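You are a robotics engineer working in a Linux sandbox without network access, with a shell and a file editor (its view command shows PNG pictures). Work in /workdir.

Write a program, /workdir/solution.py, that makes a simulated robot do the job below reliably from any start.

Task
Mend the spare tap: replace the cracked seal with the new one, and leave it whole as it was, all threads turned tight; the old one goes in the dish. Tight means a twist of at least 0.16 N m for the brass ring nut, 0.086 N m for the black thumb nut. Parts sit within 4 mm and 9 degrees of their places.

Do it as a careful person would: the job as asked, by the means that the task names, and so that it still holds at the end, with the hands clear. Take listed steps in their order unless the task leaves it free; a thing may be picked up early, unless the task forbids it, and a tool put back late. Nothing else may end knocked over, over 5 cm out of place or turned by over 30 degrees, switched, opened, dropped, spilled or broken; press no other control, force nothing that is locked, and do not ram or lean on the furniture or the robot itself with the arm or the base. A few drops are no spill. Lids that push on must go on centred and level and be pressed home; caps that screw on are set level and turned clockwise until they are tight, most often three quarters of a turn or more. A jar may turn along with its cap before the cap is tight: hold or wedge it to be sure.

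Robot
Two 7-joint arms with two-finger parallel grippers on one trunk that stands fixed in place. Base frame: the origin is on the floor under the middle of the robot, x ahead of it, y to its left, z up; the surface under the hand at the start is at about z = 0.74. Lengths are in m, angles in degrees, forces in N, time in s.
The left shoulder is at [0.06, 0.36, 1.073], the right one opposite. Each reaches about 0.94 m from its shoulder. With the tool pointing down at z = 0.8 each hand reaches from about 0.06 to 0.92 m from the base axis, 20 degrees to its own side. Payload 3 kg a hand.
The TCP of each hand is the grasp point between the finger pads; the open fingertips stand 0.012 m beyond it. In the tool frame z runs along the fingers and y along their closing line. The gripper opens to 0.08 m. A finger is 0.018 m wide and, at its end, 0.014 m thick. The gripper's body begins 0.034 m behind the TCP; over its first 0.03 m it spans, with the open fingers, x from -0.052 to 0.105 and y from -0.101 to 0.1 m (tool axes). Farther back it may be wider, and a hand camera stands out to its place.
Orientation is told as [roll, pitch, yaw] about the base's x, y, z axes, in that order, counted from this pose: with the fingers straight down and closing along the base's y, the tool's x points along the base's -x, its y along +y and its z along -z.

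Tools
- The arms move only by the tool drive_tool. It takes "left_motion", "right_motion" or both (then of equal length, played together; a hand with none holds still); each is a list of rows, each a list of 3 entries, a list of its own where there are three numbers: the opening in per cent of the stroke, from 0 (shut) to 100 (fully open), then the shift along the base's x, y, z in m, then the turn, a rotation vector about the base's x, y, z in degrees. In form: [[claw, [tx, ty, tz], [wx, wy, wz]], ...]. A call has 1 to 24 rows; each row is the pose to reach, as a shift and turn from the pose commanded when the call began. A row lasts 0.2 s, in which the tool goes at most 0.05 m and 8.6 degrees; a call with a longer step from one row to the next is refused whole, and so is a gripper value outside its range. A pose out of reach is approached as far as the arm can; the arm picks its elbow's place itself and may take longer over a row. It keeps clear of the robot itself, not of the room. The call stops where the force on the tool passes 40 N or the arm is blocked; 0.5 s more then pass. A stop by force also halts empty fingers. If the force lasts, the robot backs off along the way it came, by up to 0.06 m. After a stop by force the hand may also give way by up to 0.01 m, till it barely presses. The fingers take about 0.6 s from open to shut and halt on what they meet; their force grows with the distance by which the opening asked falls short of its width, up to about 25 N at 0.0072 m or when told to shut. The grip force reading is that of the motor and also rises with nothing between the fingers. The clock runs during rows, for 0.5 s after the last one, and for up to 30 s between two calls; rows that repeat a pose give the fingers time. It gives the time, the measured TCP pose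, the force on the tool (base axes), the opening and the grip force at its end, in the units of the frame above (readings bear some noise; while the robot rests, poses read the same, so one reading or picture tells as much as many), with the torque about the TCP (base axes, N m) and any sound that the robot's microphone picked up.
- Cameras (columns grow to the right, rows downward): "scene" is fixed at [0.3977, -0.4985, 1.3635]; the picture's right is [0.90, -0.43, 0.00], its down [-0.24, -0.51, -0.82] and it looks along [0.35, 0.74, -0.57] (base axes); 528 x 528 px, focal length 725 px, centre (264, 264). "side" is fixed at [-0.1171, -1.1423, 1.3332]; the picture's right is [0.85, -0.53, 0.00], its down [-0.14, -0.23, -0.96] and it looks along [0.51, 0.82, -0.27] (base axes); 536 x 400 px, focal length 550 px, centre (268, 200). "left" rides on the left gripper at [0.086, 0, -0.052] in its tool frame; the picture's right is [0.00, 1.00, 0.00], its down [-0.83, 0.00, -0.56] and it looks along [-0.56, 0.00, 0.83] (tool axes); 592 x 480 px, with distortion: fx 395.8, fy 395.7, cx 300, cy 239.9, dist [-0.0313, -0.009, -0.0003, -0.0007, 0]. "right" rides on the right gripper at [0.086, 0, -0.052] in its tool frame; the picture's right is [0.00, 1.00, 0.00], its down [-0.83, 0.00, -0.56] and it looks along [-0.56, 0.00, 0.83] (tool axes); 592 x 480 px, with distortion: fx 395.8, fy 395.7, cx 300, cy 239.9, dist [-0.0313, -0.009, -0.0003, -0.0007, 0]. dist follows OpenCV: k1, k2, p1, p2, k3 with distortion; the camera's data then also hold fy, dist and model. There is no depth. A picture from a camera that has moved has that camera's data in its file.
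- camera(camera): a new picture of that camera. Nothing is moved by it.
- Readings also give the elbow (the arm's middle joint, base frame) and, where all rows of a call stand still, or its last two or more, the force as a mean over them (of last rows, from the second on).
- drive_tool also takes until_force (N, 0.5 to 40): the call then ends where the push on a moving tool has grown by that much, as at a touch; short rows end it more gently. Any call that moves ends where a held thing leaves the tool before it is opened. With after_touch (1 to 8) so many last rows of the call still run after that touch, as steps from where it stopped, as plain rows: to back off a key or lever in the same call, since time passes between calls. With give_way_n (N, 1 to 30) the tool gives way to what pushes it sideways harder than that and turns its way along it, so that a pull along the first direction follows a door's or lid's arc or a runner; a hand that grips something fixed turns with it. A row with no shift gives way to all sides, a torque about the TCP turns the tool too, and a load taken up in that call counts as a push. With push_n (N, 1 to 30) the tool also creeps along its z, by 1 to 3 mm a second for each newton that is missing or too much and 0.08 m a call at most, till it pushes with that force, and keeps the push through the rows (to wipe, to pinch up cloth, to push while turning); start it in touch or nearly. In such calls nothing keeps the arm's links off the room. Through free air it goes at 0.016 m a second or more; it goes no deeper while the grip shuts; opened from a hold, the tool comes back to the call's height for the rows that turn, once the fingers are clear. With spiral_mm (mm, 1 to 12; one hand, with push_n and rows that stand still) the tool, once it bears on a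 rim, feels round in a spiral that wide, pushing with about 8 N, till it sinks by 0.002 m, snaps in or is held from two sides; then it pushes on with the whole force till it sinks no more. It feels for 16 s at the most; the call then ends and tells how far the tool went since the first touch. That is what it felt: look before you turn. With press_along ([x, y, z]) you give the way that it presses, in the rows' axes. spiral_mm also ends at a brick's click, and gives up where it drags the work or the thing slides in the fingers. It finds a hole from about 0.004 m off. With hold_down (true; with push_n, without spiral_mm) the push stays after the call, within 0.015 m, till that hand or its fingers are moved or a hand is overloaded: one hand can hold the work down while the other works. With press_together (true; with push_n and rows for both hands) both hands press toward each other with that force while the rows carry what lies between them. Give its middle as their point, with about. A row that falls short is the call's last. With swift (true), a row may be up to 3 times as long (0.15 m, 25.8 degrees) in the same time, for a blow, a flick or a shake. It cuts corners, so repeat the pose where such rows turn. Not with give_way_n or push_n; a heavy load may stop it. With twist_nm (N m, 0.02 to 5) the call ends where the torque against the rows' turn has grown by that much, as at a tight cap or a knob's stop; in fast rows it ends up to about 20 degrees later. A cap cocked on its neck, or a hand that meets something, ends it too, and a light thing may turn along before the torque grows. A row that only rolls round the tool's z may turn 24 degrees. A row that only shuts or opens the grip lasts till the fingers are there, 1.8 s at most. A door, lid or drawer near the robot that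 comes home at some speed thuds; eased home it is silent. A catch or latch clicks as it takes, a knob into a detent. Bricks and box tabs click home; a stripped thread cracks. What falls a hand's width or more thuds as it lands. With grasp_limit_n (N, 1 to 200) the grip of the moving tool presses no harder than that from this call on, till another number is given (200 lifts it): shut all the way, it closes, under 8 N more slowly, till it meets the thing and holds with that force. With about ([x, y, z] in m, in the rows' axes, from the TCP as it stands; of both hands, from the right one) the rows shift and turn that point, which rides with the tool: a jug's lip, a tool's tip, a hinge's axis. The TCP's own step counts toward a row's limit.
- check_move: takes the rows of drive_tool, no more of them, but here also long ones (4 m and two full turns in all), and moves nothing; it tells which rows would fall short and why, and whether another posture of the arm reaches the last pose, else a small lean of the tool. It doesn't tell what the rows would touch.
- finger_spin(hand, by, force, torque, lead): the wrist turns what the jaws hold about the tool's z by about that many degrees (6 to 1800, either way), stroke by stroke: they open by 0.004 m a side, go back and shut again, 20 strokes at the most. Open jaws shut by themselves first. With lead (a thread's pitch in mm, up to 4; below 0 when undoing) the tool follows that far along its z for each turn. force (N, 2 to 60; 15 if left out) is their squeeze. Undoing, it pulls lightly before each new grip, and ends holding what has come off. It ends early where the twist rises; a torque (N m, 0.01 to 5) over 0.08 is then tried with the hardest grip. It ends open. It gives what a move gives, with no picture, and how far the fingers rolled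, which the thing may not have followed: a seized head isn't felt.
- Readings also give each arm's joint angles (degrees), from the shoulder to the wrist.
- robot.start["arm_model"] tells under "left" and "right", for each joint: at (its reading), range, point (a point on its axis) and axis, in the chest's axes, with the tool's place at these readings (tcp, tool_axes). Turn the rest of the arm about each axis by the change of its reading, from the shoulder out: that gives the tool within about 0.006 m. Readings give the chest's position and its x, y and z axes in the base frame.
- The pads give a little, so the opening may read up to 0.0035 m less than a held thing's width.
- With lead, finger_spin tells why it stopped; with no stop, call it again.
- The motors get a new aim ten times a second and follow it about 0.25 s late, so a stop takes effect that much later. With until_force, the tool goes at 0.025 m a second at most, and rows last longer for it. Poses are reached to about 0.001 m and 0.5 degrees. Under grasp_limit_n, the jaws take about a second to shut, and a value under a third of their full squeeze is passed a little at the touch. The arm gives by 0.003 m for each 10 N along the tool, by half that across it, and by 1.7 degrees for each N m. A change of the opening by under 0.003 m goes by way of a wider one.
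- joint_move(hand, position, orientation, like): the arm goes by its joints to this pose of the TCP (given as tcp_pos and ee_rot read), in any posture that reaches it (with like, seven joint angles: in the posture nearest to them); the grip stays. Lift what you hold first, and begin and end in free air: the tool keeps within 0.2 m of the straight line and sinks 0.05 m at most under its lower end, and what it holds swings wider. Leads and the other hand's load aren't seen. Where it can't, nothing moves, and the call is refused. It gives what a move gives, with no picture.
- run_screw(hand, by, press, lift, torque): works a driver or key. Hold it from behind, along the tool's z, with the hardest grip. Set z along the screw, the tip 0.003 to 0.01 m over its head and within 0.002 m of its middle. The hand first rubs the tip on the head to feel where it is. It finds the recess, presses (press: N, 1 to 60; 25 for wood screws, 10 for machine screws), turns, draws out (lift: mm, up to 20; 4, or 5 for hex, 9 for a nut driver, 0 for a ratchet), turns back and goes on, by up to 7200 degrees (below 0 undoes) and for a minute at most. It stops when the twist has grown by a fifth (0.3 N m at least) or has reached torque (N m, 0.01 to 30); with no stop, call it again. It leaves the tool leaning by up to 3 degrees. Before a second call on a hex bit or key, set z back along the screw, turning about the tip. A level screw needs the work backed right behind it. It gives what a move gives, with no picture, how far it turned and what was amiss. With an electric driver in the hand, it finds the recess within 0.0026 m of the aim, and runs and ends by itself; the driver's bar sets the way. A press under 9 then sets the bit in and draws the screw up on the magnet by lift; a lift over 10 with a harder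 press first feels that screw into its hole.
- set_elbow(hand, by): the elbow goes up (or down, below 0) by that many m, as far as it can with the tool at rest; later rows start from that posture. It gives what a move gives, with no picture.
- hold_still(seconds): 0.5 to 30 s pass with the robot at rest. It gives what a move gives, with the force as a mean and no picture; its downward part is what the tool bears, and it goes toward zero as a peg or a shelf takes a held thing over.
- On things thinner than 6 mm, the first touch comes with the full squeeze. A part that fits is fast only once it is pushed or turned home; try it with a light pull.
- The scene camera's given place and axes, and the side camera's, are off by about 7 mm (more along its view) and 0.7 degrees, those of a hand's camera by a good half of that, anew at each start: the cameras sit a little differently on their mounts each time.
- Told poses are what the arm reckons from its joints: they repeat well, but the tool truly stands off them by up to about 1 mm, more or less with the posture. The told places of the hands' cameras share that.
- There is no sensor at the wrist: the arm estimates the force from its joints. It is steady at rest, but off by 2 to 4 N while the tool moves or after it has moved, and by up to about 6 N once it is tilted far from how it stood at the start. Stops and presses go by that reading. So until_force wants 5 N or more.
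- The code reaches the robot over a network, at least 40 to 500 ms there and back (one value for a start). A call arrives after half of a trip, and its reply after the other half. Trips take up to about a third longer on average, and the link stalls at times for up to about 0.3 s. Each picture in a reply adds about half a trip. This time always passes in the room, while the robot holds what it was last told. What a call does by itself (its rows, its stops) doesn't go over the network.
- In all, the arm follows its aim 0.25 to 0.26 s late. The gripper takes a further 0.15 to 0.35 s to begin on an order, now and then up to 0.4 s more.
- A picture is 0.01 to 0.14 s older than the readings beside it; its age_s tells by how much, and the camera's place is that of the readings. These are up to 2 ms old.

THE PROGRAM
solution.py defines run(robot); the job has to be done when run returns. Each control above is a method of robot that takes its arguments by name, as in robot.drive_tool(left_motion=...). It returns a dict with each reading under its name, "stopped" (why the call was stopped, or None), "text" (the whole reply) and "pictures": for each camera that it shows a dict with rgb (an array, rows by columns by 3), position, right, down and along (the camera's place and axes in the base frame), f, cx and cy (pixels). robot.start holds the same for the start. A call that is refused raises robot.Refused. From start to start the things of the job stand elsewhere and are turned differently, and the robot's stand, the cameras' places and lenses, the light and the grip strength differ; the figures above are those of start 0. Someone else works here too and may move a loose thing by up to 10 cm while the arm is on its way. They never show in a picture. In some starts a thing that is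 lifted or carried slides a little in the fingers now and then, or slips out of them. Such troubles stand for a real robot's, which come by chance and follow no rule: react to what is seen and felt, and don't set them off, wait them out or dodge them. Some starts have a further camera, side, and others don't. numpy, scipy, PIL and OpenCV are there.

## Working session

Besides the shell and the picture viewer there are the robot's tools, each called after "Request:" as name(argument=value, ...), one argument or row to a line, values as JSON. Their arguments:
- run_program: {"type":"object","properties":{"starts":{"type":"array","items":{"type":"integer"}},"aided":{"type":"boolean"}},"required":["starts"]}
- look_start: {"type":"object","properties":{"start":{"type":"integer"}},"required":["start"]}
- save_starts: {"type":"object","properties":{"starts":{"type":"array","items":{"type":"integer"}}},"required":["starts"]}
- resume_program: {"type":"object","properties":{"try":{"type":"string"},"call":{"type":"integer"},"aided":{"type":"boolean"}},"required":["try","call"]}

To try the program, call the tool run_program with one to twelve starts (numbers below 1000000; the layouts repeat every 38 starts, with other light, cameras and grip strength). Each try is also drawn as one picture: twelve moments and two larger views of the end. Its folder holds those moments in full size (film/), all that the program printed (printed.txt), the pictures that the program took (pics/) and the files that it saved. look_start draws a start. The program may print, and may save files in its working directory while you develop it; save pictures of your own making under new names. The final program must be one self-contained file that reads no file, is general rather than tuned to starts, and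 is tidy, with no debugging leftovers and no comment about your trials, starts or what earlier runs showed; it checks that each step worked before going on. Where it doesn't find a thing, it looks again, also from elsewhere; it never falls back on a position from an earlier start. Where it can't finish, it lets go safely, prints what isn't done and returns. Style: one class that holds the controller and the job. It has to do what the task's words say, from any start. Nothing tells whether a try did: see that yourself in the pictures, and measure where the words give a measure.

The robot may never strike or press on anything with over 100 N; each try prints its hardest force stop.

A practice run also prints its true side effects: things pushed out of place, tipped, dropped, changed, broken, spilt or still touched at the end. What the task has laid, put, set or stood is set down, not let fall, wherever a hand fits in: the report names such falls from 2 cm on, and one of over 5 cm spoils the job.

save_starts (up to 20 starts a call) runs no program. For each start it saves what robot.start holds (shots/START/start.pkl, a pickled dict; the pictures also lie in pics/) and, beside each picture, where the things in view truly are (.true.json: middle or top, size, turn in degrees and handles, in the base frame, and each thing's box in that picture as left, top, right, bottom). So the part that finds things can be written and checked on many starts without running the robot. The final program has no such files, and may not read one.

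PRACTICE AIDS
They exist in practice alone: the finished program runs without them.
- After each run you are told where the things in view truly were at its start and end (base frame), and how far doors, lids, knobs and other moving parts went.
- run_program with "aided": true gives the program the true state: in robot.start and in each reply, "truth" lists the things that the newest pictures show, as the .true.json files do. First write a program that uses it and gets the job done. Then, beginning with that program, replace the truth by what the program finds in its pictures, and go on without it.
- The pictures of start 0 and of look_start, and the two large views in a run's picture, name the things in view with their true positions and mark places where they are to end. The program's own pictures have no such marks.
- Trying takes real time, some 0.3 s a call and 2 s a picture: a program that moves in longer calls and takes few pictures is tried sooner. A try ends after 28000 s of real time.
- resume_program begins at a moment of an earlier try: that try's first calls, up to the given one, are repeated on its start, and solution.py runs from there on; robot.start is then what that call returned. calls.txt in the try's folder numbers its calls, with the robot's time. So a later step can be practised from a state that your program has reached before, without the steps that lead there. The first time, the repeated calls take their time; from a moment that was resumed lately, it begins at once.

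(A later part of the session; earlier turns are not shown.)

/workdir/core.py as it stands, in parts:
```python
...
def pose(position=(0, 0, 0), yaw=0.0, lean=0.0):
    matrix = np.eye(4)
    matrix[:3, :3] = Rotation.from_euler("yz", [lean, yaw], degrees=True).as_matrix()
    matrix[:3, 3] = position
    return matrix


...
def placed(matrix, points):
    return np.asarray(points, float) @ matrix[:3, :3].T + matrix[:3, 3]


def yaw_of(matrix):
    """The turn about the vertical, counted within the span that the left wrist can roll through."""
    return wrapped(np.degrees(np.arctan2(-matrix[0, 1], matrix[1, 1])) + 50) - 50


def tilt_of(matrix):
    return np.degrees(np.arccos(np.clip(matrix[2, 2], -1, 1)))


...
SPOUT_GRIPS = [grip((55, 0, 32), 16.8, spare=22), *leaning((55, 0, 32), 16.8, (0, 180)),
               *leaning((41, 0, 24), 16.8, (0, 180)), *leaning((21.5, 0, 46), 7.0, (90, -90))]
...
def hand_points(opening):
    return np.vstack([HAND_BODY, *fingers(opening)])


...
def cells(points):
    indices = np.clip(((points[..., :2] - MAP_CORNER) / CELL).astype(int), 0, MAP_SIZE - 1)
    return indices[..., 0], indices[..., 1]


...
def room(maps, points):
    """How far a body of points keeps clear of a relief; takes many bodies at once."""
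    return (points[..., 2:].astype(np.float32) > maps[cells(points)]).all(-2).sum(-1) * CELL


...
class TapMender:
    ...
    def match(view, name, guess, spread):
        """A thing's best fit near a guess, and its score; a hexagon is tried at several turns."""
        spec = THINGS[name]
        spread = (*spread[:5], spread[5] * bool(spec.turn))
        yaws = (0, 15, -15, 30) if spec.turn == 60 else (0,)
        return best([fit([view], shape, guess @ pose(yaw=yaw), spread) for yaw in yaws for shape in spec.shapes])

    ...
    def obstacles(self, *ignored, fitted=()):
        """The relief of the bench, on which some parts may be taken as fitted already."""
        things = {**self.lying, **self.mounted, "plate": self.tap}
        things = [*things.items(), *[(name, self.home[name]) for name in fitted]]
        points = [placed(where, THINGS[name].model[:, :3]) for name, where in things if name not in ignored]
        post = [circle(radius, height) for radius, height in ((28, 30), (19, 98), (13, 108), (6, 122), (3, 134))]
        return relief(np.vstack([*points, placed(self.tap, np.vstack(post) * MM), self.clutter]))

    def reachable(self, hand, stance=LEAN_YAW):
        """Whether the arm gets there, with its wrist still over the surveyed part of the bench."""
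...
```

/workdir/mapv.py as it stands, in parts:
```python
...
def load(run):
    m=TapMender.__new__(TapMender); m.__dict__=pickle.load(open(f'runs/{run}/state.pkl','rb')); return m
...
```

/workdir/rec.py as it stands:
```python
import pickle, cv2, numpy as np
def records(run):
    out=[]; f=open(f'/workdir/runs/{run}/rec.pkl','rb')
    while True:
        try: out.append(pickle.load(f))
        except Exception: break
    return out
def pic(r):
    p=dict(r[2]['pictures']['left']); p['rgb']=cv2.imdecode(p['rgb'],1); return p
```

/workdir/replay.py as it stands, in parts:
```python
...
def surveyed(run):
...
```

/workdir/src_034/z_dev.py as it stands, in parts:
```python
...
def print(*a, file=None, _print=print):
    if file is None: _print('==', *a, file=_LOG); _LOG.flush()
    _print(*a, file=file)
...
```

```bash
cd /workdir && cat src/a_geom.py
```

```text
"""Mends the spare tap: takes it apart, swaps the seal and builds it up again.

The left hand does the work and finds everything with its own camera, by fitting edge models of
the parts to the pictures. A pose is a 4 x 4 matrix in the base frame. Hand poses have z up the
wrist and the camera on the -x side, so that the identity is "fingers straight down".
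"""
from types import SimpleNamespace

import cv2
import numpy as np
from scipy.optimize import least_squares
from scipy.spatial import cKDTree
from scipy.spatial.transform import Rotation

MM = 0.001
UP = np.array([0.0, 0.0, 1.0])


# ---------------------------------------------------------------- poses

def pose(position=(0, 0, 0), yaw=0.0, lean=0.0):
    matrix = np.eye(4)
    matrix[:3, :3] = Rotation.from_euler("yz", [lean, yaw], degrees=True).as_matrix()
    matrix[:3, 3] = position
    return matrix


def nudged(matrix, step):
    """The pose shifted by step[:3] (m) and turned about its origin by step[3:] (rad)."""
    result = matrix.copy()
    result[:3, 3] += step[:3]
    result[:3, :3] = cv2.Rodrigues(np.asarray(step[3:], float))[0] @ matrix[:3, :3]
    return result


def raised(matrix, by):
    return nudged(matrix, [0, 0, by, 0, 0, 0])


def placed(matrix, points):
    return np.asarray(points, float) @ matrix[:3, :3].T + matrix[:3, 3]


def yaw_of(matrix):
    """The turn about the vertical, counted within the span that the left wrist can roll through."""
    return wrapped(np.degrees(np.arctan2(-matrix[0, 1], matrix[1, 1])) + 50) - 50


def tilt_of(matrix):
    return np.degrees(np.arccos(np.clip(matrix[2, 2], -1, 1)))


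def heading(degrees):
    angle = np.radians(degrees)
    return np.stack([np.cos(angle), np.sin(angle), np.zeros_like(angle)], -1)


def wrapped(degrees, period=360.0):
    return (degrees + period / 2) % period - period / 2


def unit(vectors):
    return vectors / (np.linalg.norm(vectors, axis=-1, keepdims=True) + 1e-12)


def rotation_between(start, end):
    return Rotation.from_matrix(end[:3, :3] @ start[:3, :3].T).as_rotvec(degrees=True)


def gap(first, second):
    """Distance (mm) and angle (degrees) between two poses."""
    return np.linalg.norm(first[:3, 3] - second[:3, 3]) / MM, np.linalg.norm(rotation_between(first, second))


def course(start, end, stride=0.04, swing=8.0):
    """Poses from start to end, at most stride (m) and swing (degrees) apart."""
    ends = np.array([[*p[:3, 3], yaw_of(p), *rotation_between(pose(), pose(yaw=-yaw_of(p)) @ p)] for p in (start, end)])
    change = ends[1] - ends[0]
    count = int(max(np.linalg.norm(change[:3]) / stride, np.linalg.norm(change[3:]) / swing)) + 1
    return [pose(row[:3], row[3]) @ nudged(pose(), [0, 0, 0, *np.radians(row[4:])])
            for row in np.linspace(*ends, count + 1)[1:]]


# ---------------------------------------------------------------- edge models
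# A model has one row per edge point: place, tangent, the normals of the two faces that meet
# there, and whether the edge is sharp (else it shows only as an outline). Sizes are in mm.

def circle(radius, height, x=0.0, y=0.0, count=48):
    return radius * heading(np.arange(count) * 360.0 / count) + [x, y, height]


def polygon(corners, height, spacing=2.5):
    corners = np.array([(x, y, height) for x, y in corners], float)
    sides = zip(corners, np.roll(corners, -1, 0))
    return np.vstack([np.linspace(a, b, max(1, round(np.linalg.norm(b - a) / spacing)), endpoint=False)
                      for a, b in sides])


def rectangle(length, width, height, x=0.0, corner=0.0, spacing=2.5):
    turns = np.linspace(0, 90, 4) if corner else [0]
    corners = [(x + sx * (length / 2 - corner), sy * (width / 2 - corner)) + corner * heading(start + turn)[:2]
               for start, sx, sy in ((0, 1, 1), (90, -1, 1), (180, -1, -1), (270, 1, -1)) for turn in turns]
    return polygon(corners, height, spacing)


def loft(*loops, rims=True):
    """Edges of the surface through anticlockwise loops, given up the outside and in over the top."""
    loops = np.array(loops) * MM
    along = np.roll(loops, -1, 1) - loops
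    middle = loops + along / 2
    faces = unit(np.cross(along[:-1] + along[1:], np.diff(middle, axis=0)))
    top, sharp = np.tile(UP, (loops.shape[1], 1)), np.ones((loops.shape[1], 1))
    bore = len(faces) and loops[-1, 0, 2] < loops[-2, 0, 2]
    beside = [faces[0] if len(faces) else top, *faces, faces[-1] if bore else top]
    rows = [np.hstack([middle[k], unit(along[k]), beside[k], beside[k + 1], sharp])
            for k in range(len(loops) if rims else 0)]
    for lower, upper, face in zip(loops, loops[1:], faces):
        before = np.roll(face, 1, 0)
        crease = np.sum(face * before, 1, keepdims=True) < 0.75
        count = int(np.linalg.norm(upper[0] - lower[0]) / (2.5 * MM))
        rows += [np.hstack([lower + (upper - lower) * (k + 0.5) / count, unit(upper - lower), face, before, crease])
                 for k in range(count)]
    return np.vstack(rows)


def lathe(*profile):
    return loft(*[circle(radius, height) for radius, height in profile])


def pipe(radius, *course):
    """Outline of a pipe whose middle runs through these (x, z) points."""
    rows = []
    for a, b in zip(course, course[1:]):
        a, b = np.array([a[0], 0.0, a[1]]), np.array([b[0], 0.0, b[1]])
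        section = circle(radius, 0, count=32) @ np.array([np.cross([0, 1, 0], unit(b - a)), [0, 1, 0], unit(b - a)])
        rows.append(loft(a + section, b + section, rims=False))
    return np.vstack(rows)


def visible(model, where, eye):
    """Places and tangents of the model's edges that face an eye."""
    sight = (eye - where[:3, 3]) @ where[:3, :3] - model[:, :3]
    first, second = (np.sum(sight * model[:, k:k + 3], 1) > 0 for k in (6, 9))
    shown = model[np.where(model[:, 12] > 0, first | second, first ^ second)]
    return shown[:, :3], shown[:, 3:6]


# ---------------------------------------------------------------- pictures

def make_view(picture):
    """A picture with its camera and the gradients of its brightness and colour."""
    told = np.eye(4)
    told[:3, :3] = Rotation.from_matrix(np.array([picture[k] for k in ("right", "down", "along")]).T).as_matrix()
    told[:3, 3] = picture["position"]
    logs = np.log(cv2.GaussianBlur(picture["rgb"].astype(np.float32), (0, 0), 0.8) + 16)
    colour = logs @ np.float32([[0.33, 0.5, 0.25], [0.34, 0, -0.5], [0.33, -0.5, 0.25]])
    slopes = np.dstack([cv2.Scharr(colour, -1, 1, 0), cv2.Scharr(colour, -1, 0, 1)]) / 32
    grain = float(np.percentile(np.linalg.norm(slopes, axis=2), 25))
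    return SimpleNamespace(told=told, camera=told, colour=colour, slopes=slopes, faint=max(0.008, 2.5 * grain),
                           focal=np.array([picture["f"], picture.get("fy", picture["f"])]),
                           centre=np.array([picture["cx"], picture["cy"]]),
                           lens=picture.get("dist", np.zeros(5)), clear=np.ones(colour.shape[:2], np.float32))


def project(view, points, camera=None):
    camera = view.camera if camera is None else camera
    local = (points - camera[:3, 3]) @ camera[:3, :3]
    x, y = np.moveaxis(np.clip(local[..., :2] / np.maximum(local[..., 2:], 1e-6), -1.2, 1.2), -1, 0)
    k1, k2, p1, p2, k3 = view.lens
    r = x * x + y * y
    gain = 1 + r * (k1 + r * (k2 + r * k3))
    bent = [x * gain + 2 * p1 * x * y + p2 * (r + 2 * x * x), y * gain + p1 * (r + 2 * y * y) + 2 * p2 * x * y]
    return np.stack(bent, -1) * view.focal + view.centre


def sample(image, pixels):
    pixels = np.asarray(pixels, np.float32)
    if image.ndim == 3 and image.shape[2] > 4:
        return np.concatenate([sample(np.ascontiguousarray(half), pixels) for half in np.dsplit(image, 2)], -1)
    if pixels.ndim == 2:
        return sample(image, pixels[None])[0]
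    return cv2.remap(image, pixels[..., 0], pixels[..., 1], cv2.INTER_LINEAR)


def crossings(view, pixels, normals, reach):
    """Strength and offset of the picture's edges that cross each normal within reach pixels."""
    offsets = np.arange(-reach - 1, reach + 2, dtype=float)
    line = pixels[:, None] + offsets[:, None] * normals[:, None]
    slopes = sample(view.slopes, line)
    nx, ny = normals[:, :1, None], normals[:, 1:, None]
    across = np.linalg.norm(slopes[..., :3] * nx + slopes[..., 3:] * ny, axis=2)
    along = np.linalg.norm(slopes[..., 3:] * nx - slopes[..., :3] * ny, axis=2)
    before, here, after = across[:, :-2], across[:, 1:-1], across[:, 2:]
    peak = (here > before) & (here >= after)
    strength = peak * here ** 2 / (here ** 2 + view.faint ** 2 + 9 * along[:, 1:-1] ** 2)
    shift = np.clip(0.5 * (after - before) / np.maximum(2 * here - before - after, 1e-9), -0.5, 0.5)
    return strength * sample(view.clear, line[:, 1:-1]), offsets[1:-1] + shift


def align(views, model, state, spread, search=True):
    """Fit a model to the views' edges; gives the unknowns and the share of edges that are met.

    state(unknowns) gives the model's pose and each view's camera. The unknowns start at zero and
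    are expected within their spread.
    """
    spread, found = np.asarray(spread, float), np.zeros(len(spread))
    random = np.random.default_rng(0)
    for stage, blur in enumerate((2.0, 1.5, 1.0, 0.8)):
        states = [state(found + step) for step in np.vstack([0 * spread, np.diag(spread * 0.01)])]
        lines, in_view = [], 0.0
        for k, view in enumerate(views):
            where, camera = states[0][0], states[0][1][k]
            points, tangents = visible(model, where, camera[:3, 3])
            pixels = project(view, placed(where, points), camera)
            inside = sample(view.clear, pixels) > 0.99
            in_view = max(in_view, inside.mean())
            if inside.sum() >= 8:
                points, tangents, pixels = points[inside], tangents[inside], pixels[inside]
                ahead = project(view, placed(where, points + tangents * 1e-4), camera)
                normals = unit(ahead - pixels) @ [[0, 1], [-1, 0]]
                moves = [np.sum((project(view, placed(w, points), c[k]) - pixels) * normals, 1) for w, c in states[1:]]
                lines.append((view, pixels, normals, np.array(moves).T * 100))
        if not lines:
            return found, 0.0
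        jacobian = np.vstack([line[3] for line in lines])
        wide = search and stage < 2
        scale = (1.0, 0.3)[stage] if wide else 0.0
        reach = int(np.clip(2.2 * scale * np.percentile(np.linalg.norm(jacobian, axis=1), 90), 5, 45))
        strength, offset = (np.vstack(part) for part in zip(*[crossings(*line[:3], reach) for line in lines]))
        prior = found / spread
        guesses = np.zeros((1, len(spread)))
        if wide:
            guesses = best_guesses(strength, jacobian, prior, scale, blur, random)
        step, share, _ = max((settle(strength, offset, jacobian, prior, guess, blur) for guess in guesses),
                             key=lambda result: result[2])
        found = found + step * spread
    return found, share * min(1.0, in_view / 0.7)


def best_guesses(strength, jacobian, prior, scale, blur, random):
    """A few promising steps, from random trials that close in on the best ones."""
    reach = strength.shape[1] // 2
    offsets = np.arange(-reach, reach + 1)
    table = np.max(strength[:, None, :] * np.exp(-0.5 * ((offsets[:, None] - offsets) / blur) ** 2), axis=2)
    rows = np.arange(len(table))
    whiten = np.linalg.cholesky(np.linalg.inv(jacobian.T @ jacobian / len(table) / (2 * blur) ** 2
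                                              + np.eye(len(prior)) / (0.5 * scale) ** 2))

    def worth(steps):
        columns = np.clip(np.rint(steps @ jacobian.T).astype(int) + reach, 0, 2 * reach)
        return table[rows, columns].mean(1) - 0.004 * np.sum((steps + prior) ** 2, 1)

    steps = random.normal(size=(1500, len(prior))) * scale * random.uniform(0.2, 1.0, (1500, 1))
    steps = steps[np.argsort(-worth(steps))[:24]]
    for size in (1.0, 0.7, 0.5):
        trials = steps[:, None] + random.normal(size=(len(steps), 24, len(prior))) @ whiten.T * size
        trials[:, 0] = steps
        steps = trials[np.arange(len(steps)), worth(trials.reshape(-1, len(prior))).reshape(len(steps), -1).argmax(1)]
    return steps[np.argsort(-worth(steps))[:5]]


def settle(strength, offset, jacobian, prior, step, blur):
    """Robust least squares from a step to the nearest edges."""
    for _ in range(8):
        pull = strength * np.exp(-0.5 * ((offset - (jacobian @ step)[:, None]) / blur) ** 2)
        weight = pull.max(1)
        target = np.sum(pull ** 2 * offset, 1) / (np.sum(pull ** 2, 1) + 1e-12)
        weighted = jacobian.T * weight / (2 * blur) ** 2
        step = np.linalg.solve(weighted @ jacobian + np.eye(len(step)), weighted @ target - prior)
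    return step, weight.mean(), weight.mean() - 0.004 * np.sum((step + prior) ** 2)


def fit(views, model, guess, spread, search=True):
    """The model's pose near a guess; spread is in mm and degrees for the six freedoms."""
    spread = np.r_[np.array(spread[:3]) * MM, np.radians(spread[3:])]
    free = np.eye(6)[:, spread > 0]
    cameras = [view.camera for view in views]
    found, share = align(views, model, lambda x: (nudged(guess, free @ x), cameras), spread[spread > 0], search)
    return nudged(guess, free @ found), share


def best(fits):
    return max(fits, key=lambda result: result[1])


def scan(view, model, centre, radius, yaws, count):
    """Likely poses of a model that stands upright within radius of centre, best first."""
    cell = 1.25 * MM
    level = model[(np.abs(model[:, 5]) < 0.1) & (model[:, 12] > 0) & (np.maximum(model[:, 8], model[:, 11]) > 0.9)]
    level = level[level[:, 2] > level[:, 2].max() - 3.5 * MM]
    height = level[:, 2].mean()
    half = int(np.abs(level[:, :2]).max() * 1.42 / cell) + 2
    steps = np.arange(-half - int(radius / cell), half + int(radius / cell) + 1) * cell
    grid = np.stack([*np.meshgrid(steps, steps, indexing="ij"), np.full((len(steps),) * 2, height)], -1) + centre
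    pixels = project(view, grid)
    flat = sample(cv2.GaussianBlur(view.colour, (0, 0), 0.7), pixels)
    gx, gy = cv2.Scharr(flat, -1, 0, 1) / 32, cv2.Scharr(flat, -1, 1, 0) / 32
    gain = cv2.erode(sample(view.clear, pixels), np.ones((5, 5))) / (np.sum(gx * gx + gy * gy, 2) + 4 * view.faint ** 2)
    field = [np.sum(gy * gy - gx * gx, 2) * gain, np.sum(-2 * gx * gy, 2) * gain]
    scores, turns = np.full(gain.shape, -1.0), np.zeros(gain.shape)
    for yaw in yaws:
        cells = tuple(np.rint(placed(pose(yaw=yaw), level[:, :3])[:, :2] / cell).astype(int).T + half)
        doubled = 2 * (np.arctan2(level[:, 4], level[:, 3]) + np.radians(yaw))
        score = 0
        for channel, weights in zip(field, (np.cos(doubled), np.sin(doubled))):
            kernel = np.zeros((2 * half + 1,) * 2, np.float32)
            np.add.at(kernel, cells, weights / len(level))
            score = score + cv2.filter2D(channel, -1, kernel, borderType=cv2.BORDER_CONSTANT)
        turns[score > scores] = yaw
        scores = np.maximum(scores, score)
    scores[np.linalg.norm(grid[..., :2] - centre[:2], axis=2) > radius] = -1
    peaks = np.argwhere((scores == cv2.dilate(scores, np.ones((7, 7)))) & (scores > 0.15))
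    peaks = peaks[np.argsort(-scores[tuple(peaks.T)])[:count]]
    return [pose(grid[i, j] - height * UP, turns[i, j]) for i, j in peaks]


def table_spot(view, height):
    """Where the middle of the picture meets a level surface."""
    eye, along = view.camera[:3, 3], view.camera[:3, 2]
    return eye + along * (height - eye[2]) / along[2]


def bare_table(view, grey):
    """Mask of the picture's largest smooth patch that has the table's hue."""
    smooth = cv2.GaussianBlur(view.colour, (0, 0), 1.5)
    slope = np.linalg.norm(np.dstack([cv2.Scharr(smooth, -1, 1, 0), cv2.Scharr(smooth, -1, 0, 1)]), axis=2) / 32
    plain = (slope < 0.022) & (np.linalg.norm(smooth[..., 1:] - grey, axis=2) < 0.075) & (view.clear > 0)
    return largest_patch(cv2.morphologyEx(plain.astype(np.uint8), cv2.MORPH_OPEN, np.ones((5, 5)))).astype(np.float32)


def largest_patch(mask):
    _, labels, sizes, _ = cv2.connectedComponentsWithStats(mask, connectivity=4)
    return mask * (labels == np.argmax(np.r_[0, sizes[1:, cv2.CC_STAT_AREA]]))
```

```bash
cd /workdir && cat replay.py lg.sh; ls runs | tail -20; W=170 ./lg.sh 038_start32 "take off the spout" "take off the old seal" | head -40; W=170 ./lg.sh 038_start32 "fit the spout" "xxx" | head -30
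```

```text
"""Run the survey of core.TapMender on a run's recorded pictures (no robot)."""
import core, numpy as np, sys, time
from rec import *
class Fake:
    class Refused(Exception): pass
    def __init__(s, run):
        s.R = records(run); s.start = s.R[0][2]; s.cams = [i for i, r in enumerate(s.R) if r[0] == 'camera']; s.k = 0
    def camera(s, **kw):
        r = s.R[s.cams[s.k]]; s.k += 1
        return {**r[2], 'pictures': {'left': pic(r)}}
    def goto(s, n): s.k = s.cams.index(n)
def truth(rep):
    T = rep.get('truth') or []; T = T['things'] if isinstance(T, dict) else T
    return {t['name']: t for t in T}
def surveyed(run):
    m = core.TapMender(Fake(run)); m.views = None
    cal = m.calibrate; m.scores = []
    def c(views, model, doubt):
        q = cal(views, model, doubt); m.scores.append(round(float(q), 2)); m.views = views
        return q
    m.calibrate = c
    m.move = m.travel = m.touch_tap = lambda *a: None
    try: m.survey()
    except RuntimeError as e: m.err = e
    else: m.err = None
    return m
if __name__ == '__main__':
    for run in sys.argv[1:]:
        t = time.time(); m = surveyed(run); print(run, m.scores, np.round(m.tap[:3, 3] * 1e3, 1), np.round(m.mount[:3, 3] * 1e3, 1), m.err, {k: np.round(v[:2, 3] * 1e3) for k, v in m.lying.items()}, [round(float(core.yaw_of(m.home[k])), 1) for k in ('spout', 'handle')], round(time.time() - t, 1), flush=True)
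#!/bin/bash
# lg.sh run from to
grep -v "fit spot" /workdir/runs/$1/log.txt | sed -n "/$2/,/${3:-ZZZZ}/p" | sed 's/<<module>//; s/<_run_code//; s/stopped in row/row/; s/(left hand): the force on the tool changed by as much as was asked.*/touch/; s/left_=/n/; s/until=7.0//; s/measure_grasp/mg/; s/      / /; s/\.0\b//g; s/ foot / f/; s/chrome //; s/black //; s/brass //; s/swivel //; s/  */ /g; s/<[a-z_]*<[a-z_]* / /' | cut -c1-${W:-150}
035_start102
035_start103
035_start104
035_start105
036_start100
036_start103
037_start100
037_start104
038_start25
038_start26
038_start27
038_start28
038_start29
038_start30
038_start32
038_start34
038_start35
038_start46
038_start60
038_start85
== take off the spout
#92 579s move n12 p[764.3 69.1 927.9] r[-0.1 0 -125] F[0 0 0] Tz-0.32 w50.3 
#93 LOOK look<take_from_post<remove
 fit match SPOUT [796 113.2 778.9] y-124.6 t0.9 q0.49 d[0.1 -0.8 -2]
#94 581s move n5 p[765 68.3 832.5] r[-0.1 0 -124.5] F[-0 0 1] Tz-0.11 w38.4 
#95 583s feel n5 p[765.4 68.8 813.4] r[-0.1 0 -124.5] F[-1 -0 1] Tz-0.09 w38.4 
#96 584s shut n1 grasp=200 p[764.2 68.9 812.6] r[-0.1 0.1 -124.5] F[-0 1 1] Tz-0.04 w16.6 
 T spout [759 62 814] y-124 t1 f0.777
#97 589s take_from_post<remove n23 until=14 p[764.6 68.5 927.7] r[-0.1 0 -124.5] F[-0 -0 -2] Tz-0.07 w16.6 
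 T spout [760 62 929] y-124 t1 f0.892
#98 595s move n10 p[748.4 -33.4 802.3] r[-0.1 0.1 -120] F[-0 0 -1] Tz-0.07 w16.6 
 T spout [744 -40 803] y-120 t1 f0.766
#99 LOOK look<set_down<park
 fit match SPOUT [776.8 13.8 770.1] y-120 t1.1 q0.53 d[0.4 -0.2 -0.5]
 fit match SPOUT [776.9 13.8 770.1] y-120 t1.1 q0.53 d[0.5 -0.2 -0.5]
 fit match SPOUT [776.9 13.8 770.1] y-119.9 t1.1 q0.54 d[-0 0 0]
#100 596s move n2 p[747.9 -32.5 796.9] r[-0.6 -0.9 -120] F[-0 0 -1] Tz0.06 w16.6 
 T spout [744 -39 798] y-120 t0 f0.763
#101 598s feel n7 p[748.2 -32.5 773.4] r[-0.5 -1 -120] F[-1 0 1] Tz-0.11 w16.6 
 T spout [744 -39 775] y-120 t0 f0.74
#102 600s set_opening n1 p[747.9 -32.9 772.5] r[-0.7 -0.6 -120] F[-1 1 0] Tz-0.14 w38.7 
 T spout [744 -39 774] y-120 t0 f0.74
#103 601s move n3 p[747.8 -32.8 847.4] r[-0.7 -0.6 -120] F[0 1 1] Tz-0.07 w38.7 
#104 LOOK look<park<remove
 fit match SPOUT [775.8 14.2 739.4] y-119.2 t0 q0.53 d[-0 0.3 -1.5]
 fit match SPOUT [775.8 14.1 739.2] y-119.2 t0.2 q0.53 d[-0.1 0.1 -1.7]
 fit match SPOUT [775.8 14.1 739.2] y-119.2 t0.2 q0.53 d[-0.1 0.1 -1.7]
 fit match SPOUT [775.8 14.1 739.1] y-119.2 t0.2 q0.54 d[-0 -0 -0]
 fit resembles TUBE [775.9 14.1 740.8] y-119.2 t0 q0.34 d[0 -0.1 -0.1]
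== clear round the tap
== take off the old seal
== fit the spout
== there is no room to take hold of the spout
#156 708s set_opening<back_off n1 p[795.5 113.9 920.9] r[-0.1 -0.2 0.2] F[-0 -0 1] Tz-0.09 w76.3 
#157 709s back_off n3 until=20 p[795.7 114 941] r[-0.1 -0.2 0.2] F[-1 -0 -0] Tz-0.15 w76.3 
#158 712s move n12 p[625.9 14.3 1000.8] r[0 0.1 -0.2] F[1 1 1] Tz-0.09 w76.3 
#159 LOOK look<search<fetch
 fit pointing TUBE [776.8 16 740.9] y-8.8 t0 q0.12 d[0 0 0]
 fit pointing TUBE [776.8 16 740.9] y20 t0 q0.21 d[0 0 0]
 fit pointing TUBE [776.8 16 740.9] y20 t0 q0.20 d[0 0 0]
 fit pointing TUBE [776.8 16 740.9] y41.9 t0 q0.12 d[0 0 0]
 fit pointing TUBE [776.8 16 740.9] y44.8 t0 q0.14 d[0 0 0]
 fit pointing TUBE [776.8 16 740.9] y51.9 t0 q0.20 d[0 0 0]
 fit pointing TUBE [776.8 16 740.9] y65.3 t0 q0.18 d[0 0 0]
 fit pointing TUBE [776.8 16 740.9] y81.5 t0 q0.10 d[0 0 0]
 fit pointing TUBE [776.8 16 740.9] y103.2 t0 q0.08 d[0 0 0]
 fit pointing TUBE [776.8 16 740.9] y104.9 t0 q0.09 d[0 0 0]
 fit pointing TUBE [776.8 16 740.9] y122.5 t0 q0.17 d[0 0 0]
 fit pointing TUBE [776.8 16 740.9] y128.8 t0 q0.12 d[0 0 0]
 fit pointing TUBE [776.8 16 740.9] y-212.5 t0 q0.14 d[0 0 0]
 fit pointing TUBE [776.8 16 740.9] y-206.1 t0 q0.12 d[0 0 0]
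 fit pointing TUBE [776.8 16 740.9] y-198.4 t0 q0.11 d[0 0 0]
 fit pointing TUBE [776.8 16 740.9] y-178.2 t0 q0.04 d[0 0 0]
 fit pointing TUBE [776.8 16 740.9] y-169.1 t0 q0.04 d[0 0 0]
 fit pointing TUBE [776.8 16 740.9] y-149.6 t0 q0.08 d[0 0 0]
 fit pointing TUBE [776.8 16 740.9] y-138 t0 q0.14 d[0 0 0]
 fit pointing TUBE [776.8 16 740.9] y-129.8 t0 q0.18 d[0 0 0]
 fit pointing TUBE [776.8 16 740.9] y-119.8 t0 q0.38 d[0 0 0]
 fit pointing TUBE [776.8 16 740.9] y-109.4 t0 q0.26 d[0 0 0]
 fit pointing TUBE [776.8 16 740.9] y-97.8 t0 q0.14 d[0 0 0]
 fit pointing TUBE [776.8 16 740.9] y-86 t0 q0.12 d[0 0 0]
```

```bash
cd /workdir && cat > t22.py <<'E'
from replay import *
from core import *
m = surveyed('038_start32')
print(np.round(m.tap[:3,3]*1e3), yaw_of(m.tap), {k: np.round(v[:3,3]*1e3) for k,v in m.lying.items()})
m.tap[2,3]=0.7408
m.mounted={'new seal': m.home['new seal']}
m.lying.pop('new seal')
m.lying['spout']=pose((0.7758,0.0141,0.7408),-119.2)
obs=m.obstacles('spout')
for hold in SPOUT_GRIPS[:6]:
    hand=m.lying['spout']@hold.hand
    pts=placed(hand,hand_points(hold.open))
    sp=room(obs,pts)
    bad=pts[pts[:,2]<=obs[cells(pts)][:,0]]
    print(round(yaw_of(hand)), round(tilt_of(hand)), sp, m.reachable(hand), pts[:,2].min()-m.tap[2,3], np.round(bad[:3]*1e3))
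E
python3 t22.py; grep -n "fit match.*\(RING\|DOME\|HANDLE\|THUMB\)" runs/038_start32/log.txt | tail -3;  grep " T " runs/038_start32/log.txt | awk '{k=$2" "$3; a[k]=$0} END{for(k in a)print a[k]}' | head -30
```

```text
[796. 114. 740.] 0.024780068979481484 {'dish': array([700., 275., 740.]), 'new seal': array([631.,   5., 740.])}
-119 0 0.021 False 0.020000000000000018 []
-119 0 0.021 False 0.020000000000000018 []
61 0 0.003 False 0.020000000000000018 []
-119 18 0.0 False 0.020806168855083684 [[ 798. -135.  871.]
 [ 746. -132.  900.]]
61 18 0.012 False 0.020806168855083684 []
-119 18 0.0 False 0.020806168855083684 [[791.  90. 829.]]
346:      fit match RING [646.1 -86.2 740.5] y-64.9 t0.7 q0.34 d[-0.0 0.1 0.5]
347:      fit match RING [646.2 -86.4 740.4] y-95.3 t0.4 q0.33 d[-0.0 -0.0 0.3]
348:      fit match RING [646.2 -86.4 740.4] y-50.5 t0.1 q0.30 d[0.0 -0.0 0.4]
      T swivel spout [744 -39 774] y-120.0 t0 foot 0.74
      T new seal [795 115 775] y24.0 t0 foot 0.771
      T chrome handle [653 136 746] y-110.0 t0 foot 0.74
      T cracked seal [701 279 748] y128.0 t0 foot 0.744
      T dish [700 277 751] y-58.0 t0 foot 0.74
      T brass ring nut [646 -85 746] y70.0 t0 foot 0.74
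      T chrome dome [634 204 746] y-30.0 t0 foot 0.74
      T black thumb nut [775 324 747] y-15.0 t0 foot 0.74
```

```bash
cd /workdir && cat kin.py | head -60; cat t8.py
```

```text
import numpy as np, pickle
from scipy.spatial.transform import Rotation as Rot
from scipy.optimize import least_squares
DOWN = np.diag([-1.0, 1.0, -1.0])
st=pickle.load(open('/workdir/shots/1/start.pkl','rb'))
M=st['arm_model']['left']; chest=np.array(st['chest position'])
AT=np.array(M['at']); RG=np.array(M['range']); PT=np.array(M['point']); AX=np.array(M['axis']); AX/=np.linalg.norm(AX,axis=1)[:,None]
def fk(q):
    R=np.eye(3); t=np.zeros(3); J=[]
    Rs=Rot.from_rotvec(AX*np.radians(np.array(q)-AT)[:,None]).as_matrix()
    for i in range(7):
        J.append((R@PT[i]+t+chest,R@AX[i]))
        t=t+R@(PT[i]-Rs[i]@PT[i]); R=R@Rs[i]
    return R@np.array(M['tcp'])+t+chest, R@np.array(M['tool_axes']).T, J
def lean(heading,tilt):
    "fingers point along heading; camera side up"
    return (Rot.from_euler('z',heading+180,degrees=True)*Rot.from_euler('y',tilt,degrees=True)).as_matrix()
def ik(p,R,q0,w=0.002):
    def f(q):
        pp,RR,_=fk(q)
        return np.r_[(pp-p)*100,Rot.from_matrix(RR@(R@DOWN).T).as_rotvec()*20,w*(q-q0)*np.array([.3,.3,1,.3,.3,.3,.1])]
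    r=least_squares(f,np.clip(q0,RG[:,0]+6,RG[:,1]-6),bounds=(RG[:,0]+5,RG[:,1]-5))
    return r.x,np.linalg.norm(r.fun[:6])
if __name__=='__main__':
    np.set_printoptions(precision=0,suppress=True,linewidth=150)
    print((lean(0,50)@DOWN).round(2).tolist())
    for p in ([0.795,0.115,0.785],[0.845,0.215,0.785],[0.795,0.215,0.89],[0.78,0.35,0.756],[0.68,0.15,0.756]):
        for h in (-90,-60,-40,-20,0,20,40,60,90):
            q,e=ik(np.array(p),lean(h,50),np.array([15,45,0,90,0,20,(h-180+15) if h>-50 else h+195.]))
            print(p,h,q,round(e,2))
from mapv import *
import json,glob
def truth(s):
    T={}
    for f in glob.glob(f'/workdir/shots/{s}/pics/*.true.json'):
        d=json.load(open(f)); d=d['things'] if isinstance(d,dict) else d
        for t in d: T[t['name']]=t
    return T
def layout(s):
    m=load('030_start0'); T=truth(s); tap=np.r_[T['black thumb nut']['centre'][:2],0.74]; d=tap-m.tap[:3,3]; d[2]=0
    m.bench=m.bench+d; m.ground=cKDTree(m.ground.data+d[:2])
    wall=np.stack(np.meshgrid([0.09,0.1],np.arange(-.36,.3,.01),np.arange(0,.17,.02)),-1).reshape(-1,3)+tap
    m.clutter=np.vstack([m.clutter+d,wall]); m.bench=m.bench[m.bench[:,0]<tap[0]+0.045]; m.tap=pose(tap); m.brink=tap[0]-0.248; m.reserved={}
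    for D in (m.home,m.mounted):
        for k in D: D[k]=nudged(D[k],[*d,0,0,0])
    dish=T.get('dish') or T.get('dish inside')
    if dish is not None and 'centre' not in dish: dish={**dish,'centre':dish.get('top') or dish.get('position'),'yaw':dish.get('yaw',-90)}
    if dish is None or 'new seal' not in T: return None
    m.lying={'dish':pose([*dish['centre'][:2],.74],dish['yaw']),'new seal':pose([*T['new seal']['centre'][:2],.74])}
    return m
def gr(m,n,hs):
    c=m.choose_grasp(n,hs)
    return (0,None) if c is None else (room(m.obstacles(n),placed(c[0]@c[1].hand,hand_points(c[1].open))),c[1])
def sim(m):
    t=time.time(); m.reserve_places(); R={}; X=[]; snap=None
    for n in STACK+['old seal']:
        h=THINGS[n].grips[0]; m.mounted.pop(n)
        w=m.choose_place(n,h.hand,h,*[RIM_GRIP]*(n=='old seal')); X.append(np.round((w-m.tap)[:2,3]*1e3).astype(int).tolist()); R[n[:3]]=(room(m.obstacles(n),placed(w,THINGS[n].model[:,:3])),room(m.obstacles(n),placed(w@h.hand,hand_points(h.open)))); m.lying[n]=w
    snap=plot(m,[m.reserved['seal']])[100:460,120:800]
    R['rim']=(gr(m,'old seal',[RIM_GRIP])[0],); m.lying.pop('old seal'); m.grasp=RIM_GRIP.hand
    w=m.place_in_dish(); R['dish']=(room(m.obstacles('dish'),placed(w@m.grasp,hand_points(RIM_GRIP.open))),gap(w,raised(m.lying['dish'],.004))[0]*MM)
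    r,_=gr(m,'new seal',SEAL_GRIPS[:1]); r2,h=gr(m,'new seal',SEAL_GRIPS); R['new']=(r,r2,tilt_of(h.hand)*MM if h else -1)
    if not r and h is not None:
        w=m.choose_place('new seal',h.hand,h,SEAL_GRIPS[0]); m.lying['new seal']=w; R['lean']=(gr(m,'new seal',SEAL_GRIPS[:1])[0],)
    m.lying.pop('new seal'); m.mounted={k:m.home[k] for k in STACK[1:]}; m.lying={'dish':m.lying['dish']}; h=THUMB_GRIPS[0]; X.append(np.round((m.choose_place('thumb nut',h.hand,h,*TIP_GRIPS)-m.tap)[:2,3]*1e3).astype(int).tolist())
    return str(X).replace(' ','')+' '+' '.join(k+':'+'/'.join(str(round(x*1e3)) for x in v) for k,v in R.items())+f' {time.time()-t:.0f}s',snap
if __name__=='__main__':
    ims=[]
    for s in eval(sys.argv[1]):
        m=layout(s)
        if m is None: print(s,'no truth'); continue
        tap=m.tap[:2,3]; pre=f"{s} {tap} seal{np.round((m.lying['new seal'][:2,3]-tap)*1e3)} dish{np.round((m.lying['dish'][:2,3]-tap)*1e3)}"
        try: r,im=sim(m); ims.append(im); print(pre,r,flush=True)
        except RuntimeError as e: print(pre,e,flush=True)
    pickle.dump(ims,open(sys.argv[2],'wb'))
```

```bash
cd /workdir && python3 - <<'E'
import pickle, numpy as np
s=pickle.load(open('shots/0/start.pkl','rb'))
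for j in s['arm_model']['left']['joints'] if 'joints' in s['arm_model']['left'] else [s['arm_model']['left']]:
    print(j)
E
```

```text
{'at': [2.66, -15.74, 4.61, 134.26, 1.48, 61.45, 6.44], 'range': [[-164.0, 164.0], [-99.0, 99.0], [-164.0, 164.0], [6.0, 174.0], [-164.0, 164.0], [-33.0, 179.0], [-209.0, 119.0]], 'point': [[0.06, 0.36, 0.0], [0.06, 0.36, 0.0], [-0.0256, 0.364, 0.3041], [0.0531, 0.3537, 0.3265], [0.4272, 0.3095, 0.2153], [0.4272, 0.3095, 0.2153], [0.5146, 0.2997, 0.1083]], 'axis': [[0.0, 0.0, -1.0], [0.0464, 0.9989, 0.0], [0.271, -0.0126, -0.9625], [0.1235, 0.9921, 0.0218], [-0.8728, 0.0982, 0.4781], [0.1113, 0.9938, -0.0008], [0.0003, 0.0008, 1.0]], 'slides': [False, False, False, False, False, False, False], 'tcp': [0.5146, 0.2996, 0.0083], 'tool_axes': [[-1.0, -0.0008, 0.0003], [-0.0008, 1.0, -0.0008], [-0.0003, -0.0008, -1.0]]}
```

```bash
cd /workdir && grep -h "grip_nut" -A8 runs/03[2-8]_start*/log.txt | head -0; for r in runs/03[38]_start*; do echo -n "$(basename $r) "; python3 - $r <<'E'
import sys,re
L=open(sys.argv[1]+'/log.txt').read().split('\n')
tapz=[l for l in L if l.startswith('tap ')]
tz=float(re.findall(r'\[(\S+) (\S+) (\S+)\]',tapz[0])[0][2]) if tapz else 740
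out={'RING':[], 'THUMB':[]}
i=0
while i<len(L):
    l=L[i]
    if 'LOOK' in l and ('take_from_post' in l or 'grip_nut' in l or 'check_seat' in l):
        fits=[]
        j=i+1
        while j<len(L) and L[j].startswith('      fit'):
            m=re.match(r'\s+fit \S+ (\S+) \[(\S+) (\S+) (\S+)\].* q(\S+)',L[j]); fits.append((float(m[5]),m[1],float(m[4]))); j+=1
        if fits:
            q,n,z=max(fits)
            if n in out: out[n].append(('T' if 'take_from' in l else 'g' if 'grip_nut' in l else 'c')+f'{z-tz-(86 if n=="RING" else 124):.1f}')
    i+=1
print(f'{tz:.1f}',' '.join(out['RING'][:8]),'|',' '.join(out['THUMB']))
E
done
```

```text
033_start0 740.2 T-0.1 T8.5 g8.2 g-0.1 c0.7 | T-0.3 g4.3 g-0.1 g-0.1 c0.0
033_start19 740.4 T-0.6 g8.0 g0.0 c0.4 | T-0.1 g4.4 g0.0 g0.0 c-0.1
033_start22 740.3 T-0.5 | T-0.3
033_start3 741.0 T0.0 g8.2 g0.0 c0.2 | T-0.4 g4.4 g0.1 g0.2 c0.1
033_start39 740.1 T0.0 g8.4 g0.4 c0.4 | T0.0 g4.7 g0.9 g0.2 c0.2
033_start42 740.5 T-0.2 g8.2 g-0.1 c0.0 | T-0.1 g4.3 g-0.1 g0.0 c0.0
033_start45 740.0 T-0.3 g8.2 g-0.2 c-0.1 | T-0.5 g4.1 g-0.5 g-0.4 c-0.6
033_start47 741.4 T0.0 | T-0.3
033_start49 740.3 T-0.9 g7.9 g-0.1 c1.0 | T-0.3 g4.5 g-0.4 g-0.3 c-0.3
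033_start50 740.1 T-0.4 g8.7 g0.5 c1.0 | T0.2 g4.4 g0.3 g0.2 c0.2
033_start58 739.9 T-0.3 g8.5 g0.3 c0.6 | T-0.1 g4.6 g0.4 g0.5 c0.3
033_start61 740.4 T-0.1 g8.3 g0.0 c0.5 | T-0.1 g4.5 g0.1 g0.0 c0.0
038_start25 740.4 T-0.3 g7.8 g-0.4 c0.4 | T-0.2
038_start26 740.3 T-0.5 g8.2 g-0.3 c-0.2 | T-0.3 g4.2 g-0.5 g-0.3 c-0.3
038_start27 740.4 T-0.7 g8.0 g-0.1 c0.3 | T-0.5 g4.3 g-0.1 g0.0 c0.1
038_start28 740.1 T-0.2 g8.3 g0.2 c0.2 | T0.0 g4.3 g-0.1 g0.0 c-0.2
038_start29 740.4 T-0.4 g8.4 g0.4 c0.5 | T-0.2 g4.6 g0.2 g0.1 c0.2
038_start30 740.3 T-0.6 g7.9 g-0.1 c0.5 | T-0.3 g4.4 g-0.1 g0.0 c0.2
038_start32 740.9 T0.0 | T-0.1
038_start34 740.2 T0.0 g8.3 g0.0 c0.4 | T-0.1 g4.3 g-0.2 g0.0 c0.1
038_start35 739.5 T-0.6 g8.7 g0.5 g0.5 g0.8 g0.6 g0.7 g0.6 | T-0.3
038_start46 740.2 T-0.4 g7.9 g0.1 c0.5 | T-0.2 g4.5 g-0.4 g-0.3 c0.2
038_start60 740.6 T-0.5 g8.3 g0.3 c0.1 | T-0.1 g4.5 g0.5 g0.6 g0.2 g0.4 c0.2
038_start85 740.6 T-0.7 g8.1 g-0.1 c0.0 | T-0.2 g4.5 g-0.1 g0.1 c0.3
```

```bash
cd /workdir && W=190 ./lg.sh 038_start35 "fit the ring nut" "does not get" | grep -v " fit " | sed -n 14,60p
```

```text
#197 LOOK look<search<fetch
#198 760s move n9 p[644.2 165.5 909.9] r[0 0.1 -18.3] F[2 -0 0] Tz-0.05 w11.9 
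#199 LOOK look<inspect<search
#200 764s move n9 p[663.4 159.9 828.5] r[-0.1 0.2 25.8] F[1 1 1] Tz0.02 w66.3 
#201 LOOK look<pick<fetch
#202 766s move n3 p[663.7 159.1 774] r[0 -0.2 27.3] F[1 0 1] Tz-0.15 w66.3 
#203 768s feel n6 p[662.7 160 753] r[0.1 -0.1 27.3] F[-1 2 0] Tz-0.14 w66.3 
#204 770s shut n1 grasp=200 p[663.2 159.9 753.3] r[0.1 -0.2 27.3] F[-0 1 1] Tz-0.20 w44.5 
#205 771s move n2 p[663.3 160 783.4] r[0.1 -0.2 27.3] F[0 2 -2] Tz-0.09 w44.5 
 T ring nut [663 159 776] y-3 t0 f0.77
#206 773s move n11 p[795.9 115.3 908.4] r[0 -0.2 59.8] F[0 0 -1] Tz-0.03 w44.5 
 T ring nut [796 114 901] y30 t0 f0.895
#207 LOOK look<lower_onto_post<put_on_post
#208 775s move n2 p[795 115.9 894.9] r[0 -0.2 59.8] F[1 0 1] Tz-0.07 w44.5 
 T ring nut [795 114 887] y30 t0 f0.881
#209 778s feel n11 p[795.2 116.7 853.6] r[0.1 0.1 60.1] F[1 -0 -1] Tz-0.08 w44.5 
 T ring nut [795 115 846] y30 t0 f0.84
#210 784s wiggle n24 p[795.6 115.6 850.7] r[0.1 0.1 60.1] F[-0 0 -1] Tz-0.20 w44.5 
 T ring nut [795 114 843] y30 t0 f0.837
#211 789s wiggle n24 p[795.3 116.4 848.9] r[0 0 60.1] F[2 1 3] Tz-0.16 w44.5 
 T ring nut [795 115 841] y30 t0 f0.835
#212 LOOK look<lower_onto_post<put_on_post
#213 795s start_thread n24 p[794.1 114 848] r[-0.2 0 -120] F[-7 1 5] Tz-0.13 w44.5 
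 T ring nut [795 115 840] y-150 t0 f0.834
#214 796s resists_pull n3 p[794.1 114 848] r[-0.2 0 -120] F[-3 -1 -2] Tz-0.16 w44.5 
#215 797s resists_pull n3 p[794.1 114 848] r[-0.2 0 -120] F[-6 0 4] Tz-0.19 w44.5 
#216 799s set_opening n1 p[794 114.1 847.9] r[-0.2 0 -120] F[2 -0 1] Tz-0.21 w66.3 
#217 800s move n2 p[796.1 114.7 878.9] r[-0.2 0 -120.1] F[1 -2 0] Tz-0.25 w66.3 
#218 804s move n19 p[796.2 115.9 878.8] r[0 0.1 0.1] F[1 -1 -0] Tz-0.04 w66.3 
#219 LOOK look<grip_nut<tighten
#220 807s move n9 p[795.7 115.6 873.1] r[0 0.1 59.7] F[2 -0 2] Tz0.04 w66.3 
#221 809s feel n7 p[795.7 115.3 848] r[0 0.1 59.6] F[2 -0 2] Tz-0.12 w66.3 
#222 854s spin by=720 lead=1.5 torqu=0.3 force=15 p[795.2 115.6 845.1] r[0 -0.2 -121] F[1 2 1] Tz-0.02 w67.7 ['fingers rolled: 720'] 
 T ring nut [795 115 837] y-151 t0 f0.831
#223 908s spin by=720 lead=1.5 torqu=0.3 force=15 p[795.1 115.4 841.7] r[-0.3 -0.6 -121.9] F[0 -0 -0] Tz-0.21 w67.7 ['fingers rolled: 720'] 
 T ring nut [795 115 834] y-152 t0 f0.828
#224 960s spin by=720 lead=1.5 torqu=0.3 force=15 p[794.7 115.7 839.3] r[-0.6 0 -62.7] F[1 -0 -0] Tz-0.06 w67.7 ['fingers rolled: 540'] STOP the twist at the wrist rose to the torque asked f
 T new seal [795 115 776] y-104 t1 f0.771
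 T spout [759 62 813] y-125 t2 f0.776
 T ring nut [795 115 832] y29 t0 f0.826
#225 961s set_opening n1 p[794.7 115.7 839.3] r[-0.6 0 -62.7] F[1 -0 -0] Tz-0.11 w66.6 
#226 962s move n2 p[795 115.7 870.5] r[-0.5 0 -62.7] F[1 -0 1] Tz0.03 w66.6 
#227 965s move n11 p[795.7 114.7 870.5] r[-0.1 0.2 0.3] F[1 1 0] Tz-0.03 w66.6 
#228 LOOK look<grip_nut<tighten
#229 968s move n9 p[795.7 115.1 864.8] r[-0.1 -0.2 59] F[2 -0 0] Tz-0.14 w66.6 
#230 970s feel n7 p[795.8 115 839.6] r[0 -0.2 58.9] F[2 -1 0] Tz-0.10 w66.6 
#231 971s move n2 p[795.4 115.1 871.6] r[-0.1 -0.2 58.9] F[-1 1 0] Tz-0.05 w66.6 
```

```bash
cd /workdir && W=190 ./lg.sh 038_start25 "fit the dome" "nowhere" | grep -v " fit " | head -24; cat slides.py; cat drops.py
```

```text
#227 994s move n12 p[614.3 183.9 829.3] r[-0.1 0.1 15] F[2 1 0] Tz0.00 w62.1 
#228 LOOK look<pick<fetch
#229 995s move n3 p[614.7 184.9 773.8] r[-0.1 0.1 15] F[0 1 1] Tz0.05 w62.1 
#230 997s feel n5 p[614 184.8 754.3] r[-0.1 0.1 15] F[0 0 1] Tz-0.03 w62.1 
#231 999s shut n1 grasp=200 p[614.2 183.7 754.4] r[0.2 0 15.1] F[0 0 1] Tz-0.04 w45.3 
 T dome [614 184 746] y-84 t0 f0.74
#232 1000s move n2 p[614.2 184.4 784.4] r[0.2 0 15.1] F[-1 -1 -1] Tz0.00 w45.1 
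 T dome [614 184 771] y-86 t0 f0.765
#233 1002s move n13 p[696.8 152.5 833.3] r[0.1 0 8.1] F[-1 0 -1] Tz-0.06 w0 STOP row 7 (left hand): the held thing left the tool; the commanded pose is now the 
 T dome [671 241 758] y141 t153 f0.741
== the dome slipped out of the fingers
#234 1003s set_opening<back_off n1 p[696.7 152.7 832.7] r[0.1 0 8.1] F[-1 -0 -1] Tz0.05 w12 
#235 1008s back_off n11 until=20 p[696.1 152.4 940.3] r[0.1 0 8.1] F[1 1 -1] Tz-0.08 w12 
#236 1010s move n9 p[604.5 204.8 1029.9] r[-0.2 0.2 0.2] F[-0 2 0] Tz-0.14 w12 
#237 LOOK look<search<fetch
#238 1014s move n9 p[655.2 244 910] r[0 0.1 -10.9] F[0 2 0] Tz-0.05 w12 
#239 LOOK look<inspect<search
#240 1018s move n13 p[704.7 334.8 990.1] r[0.1 0.1 -89.9] F[1 -0 -1] Tz0.09 w12 
#241 LOOK look<search<fetch
#242 1022s move n15 p[704.4 114.8 989.9] r[-0.1 -0.1 -179.7] F[1 2 -0] Tz-0.12 w12 
#243 LOOK look<search<fetch
#244 1028s move n24 p[625 13.9 1000.4] r[0.3 -0.1 0.2] F[1 2 -1] Tz-0.02 w12 
#245 1029s move n2 p[625.2 14 1000.4] r[0.2 -0.1 0] F[1 2 -1] Tz-0.04 w12 
#246 LOOK look<search<fetch
import sys,glob,numpy as np
from rec import *
from replay import truth
from scipy.spatial.transform import Rotation as R
names=['new seal','cracked seal','swivel spout','brass ring nut','chrome dome','chrome handle','black thumb nut']
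for d in sorted(sum([glob.glob(f'runs/{p}*/rec.pkl') for p in sys.argv[1:]],[])):
    run=d.split('/')[1]; rec=records(run); held=None; T={}
    for i,(n,kw,rep) in enumerate(rec):
        T.update(truth(rep))
        if n!='drive_tool' or 'left_motion' not in kw: continue
        p=np.array(rep['left_tcp_pos']); M=R.from_euler('xyz',rep['left_ee_rot'],degrees=True).as_matrix()
        if kw['left_motion'][0][0]>0: held=None; continue
        if 'grasp_limit_n' in kw:
            k=min((k for k in names if k in T),key=lambda k:np.linalg.norm(np.array(T[k]['centre'])-p)); held=(k,M.T@(np.array(T[k]['centre'])-p),rep['left_grip_width'],T[k].get('tilt')); continue
        if held and held[0] in truth(rep):
            o=M.T@(np.array(T[held[0]]['centre'])-p); dd=(o-held[1])*1e3
            if np.linalg.norm(dd)>3.2:
                print(run,f'#{i}',held[0],np.round(dd.clip(-99,99)),'z',round(p[2]*1e3-740),'tilt',T[held[0]].get('tilt'),'w',round(held[2]*1e3,1),round(rep['left_grip_width']*1e3,1),len(kw['left_motion']),'rows',(rep['stopped'] or '')[:60])
                held=(held[0],o,*held[2:]) if rep['left_grip_width']>0.003 else None
import sys,re,glob
KEY={'new seal':'new seal','old seal':'cracked seal','spout':'swivel spout','ring nut':'brass ring nut','dome':'chrome dome','handle':'chrome handle','thumb nut':'black thumb nut'}
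for f in sorted(sum([glob.glob(f'/workdir/runs/{p}*/log.txt') for p in sys.argv[1:]], [])):
    L=open(f).read().split('\n'); step=''; tap=re.search(r'^tap \[(\S+) (\S+)',open(f).read(),re.M); tx,ty=(float(tap[1]),float(tap[2])) if tap else (795,115)
    for i,l in enumerate(L):
        if l.startswith('== ') and not l.startswith('==   '): step=l[3:]
        m=re.match(r'>> DROP (.*) at row (\d+) of (\d+)',l); real=re.match(r'==   the (.*) slipped',l) and not any('>> DROP' in x for x in L[i-14:i])
        if m or real:
            name=m[1] if m else re.match(r'==   the (.*) slipped',l)[1]; calls=0; T=None; P=None; n=None
            j0=i if m else max(k for k in range(i) if L[k].startswith('#'))
            for x in L[j0:]:
                if x.startswith('#'):
                    calls+=1; n=n or x.split()[0]
                    if P is None: P=re.search(r'p\[(\S+) (\S+) (\S+)\]',x)
                    if calls>5: break
                t=re.match(r'\s+T '+KEY[name]+r' \[(\S+) (\S+) (\S+)\] y(\S+) t(\S+) foot (\S+)',x)
                if t: T=t
            print(f.split('/')[3][9:],n,'REAL' if real else '', step[:16],'|',name,P and f'hand({float(P[1])-tx:.0f},{float(P[2])-ty:.0f},{float(P[3])-740:.0f})','->',T and f'({float(T[1])-tx:.0f},{float(T[2])-ty:.0f}) tilt {T[5]} foot {float(T[6])*1e3-740:.0f}')
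```

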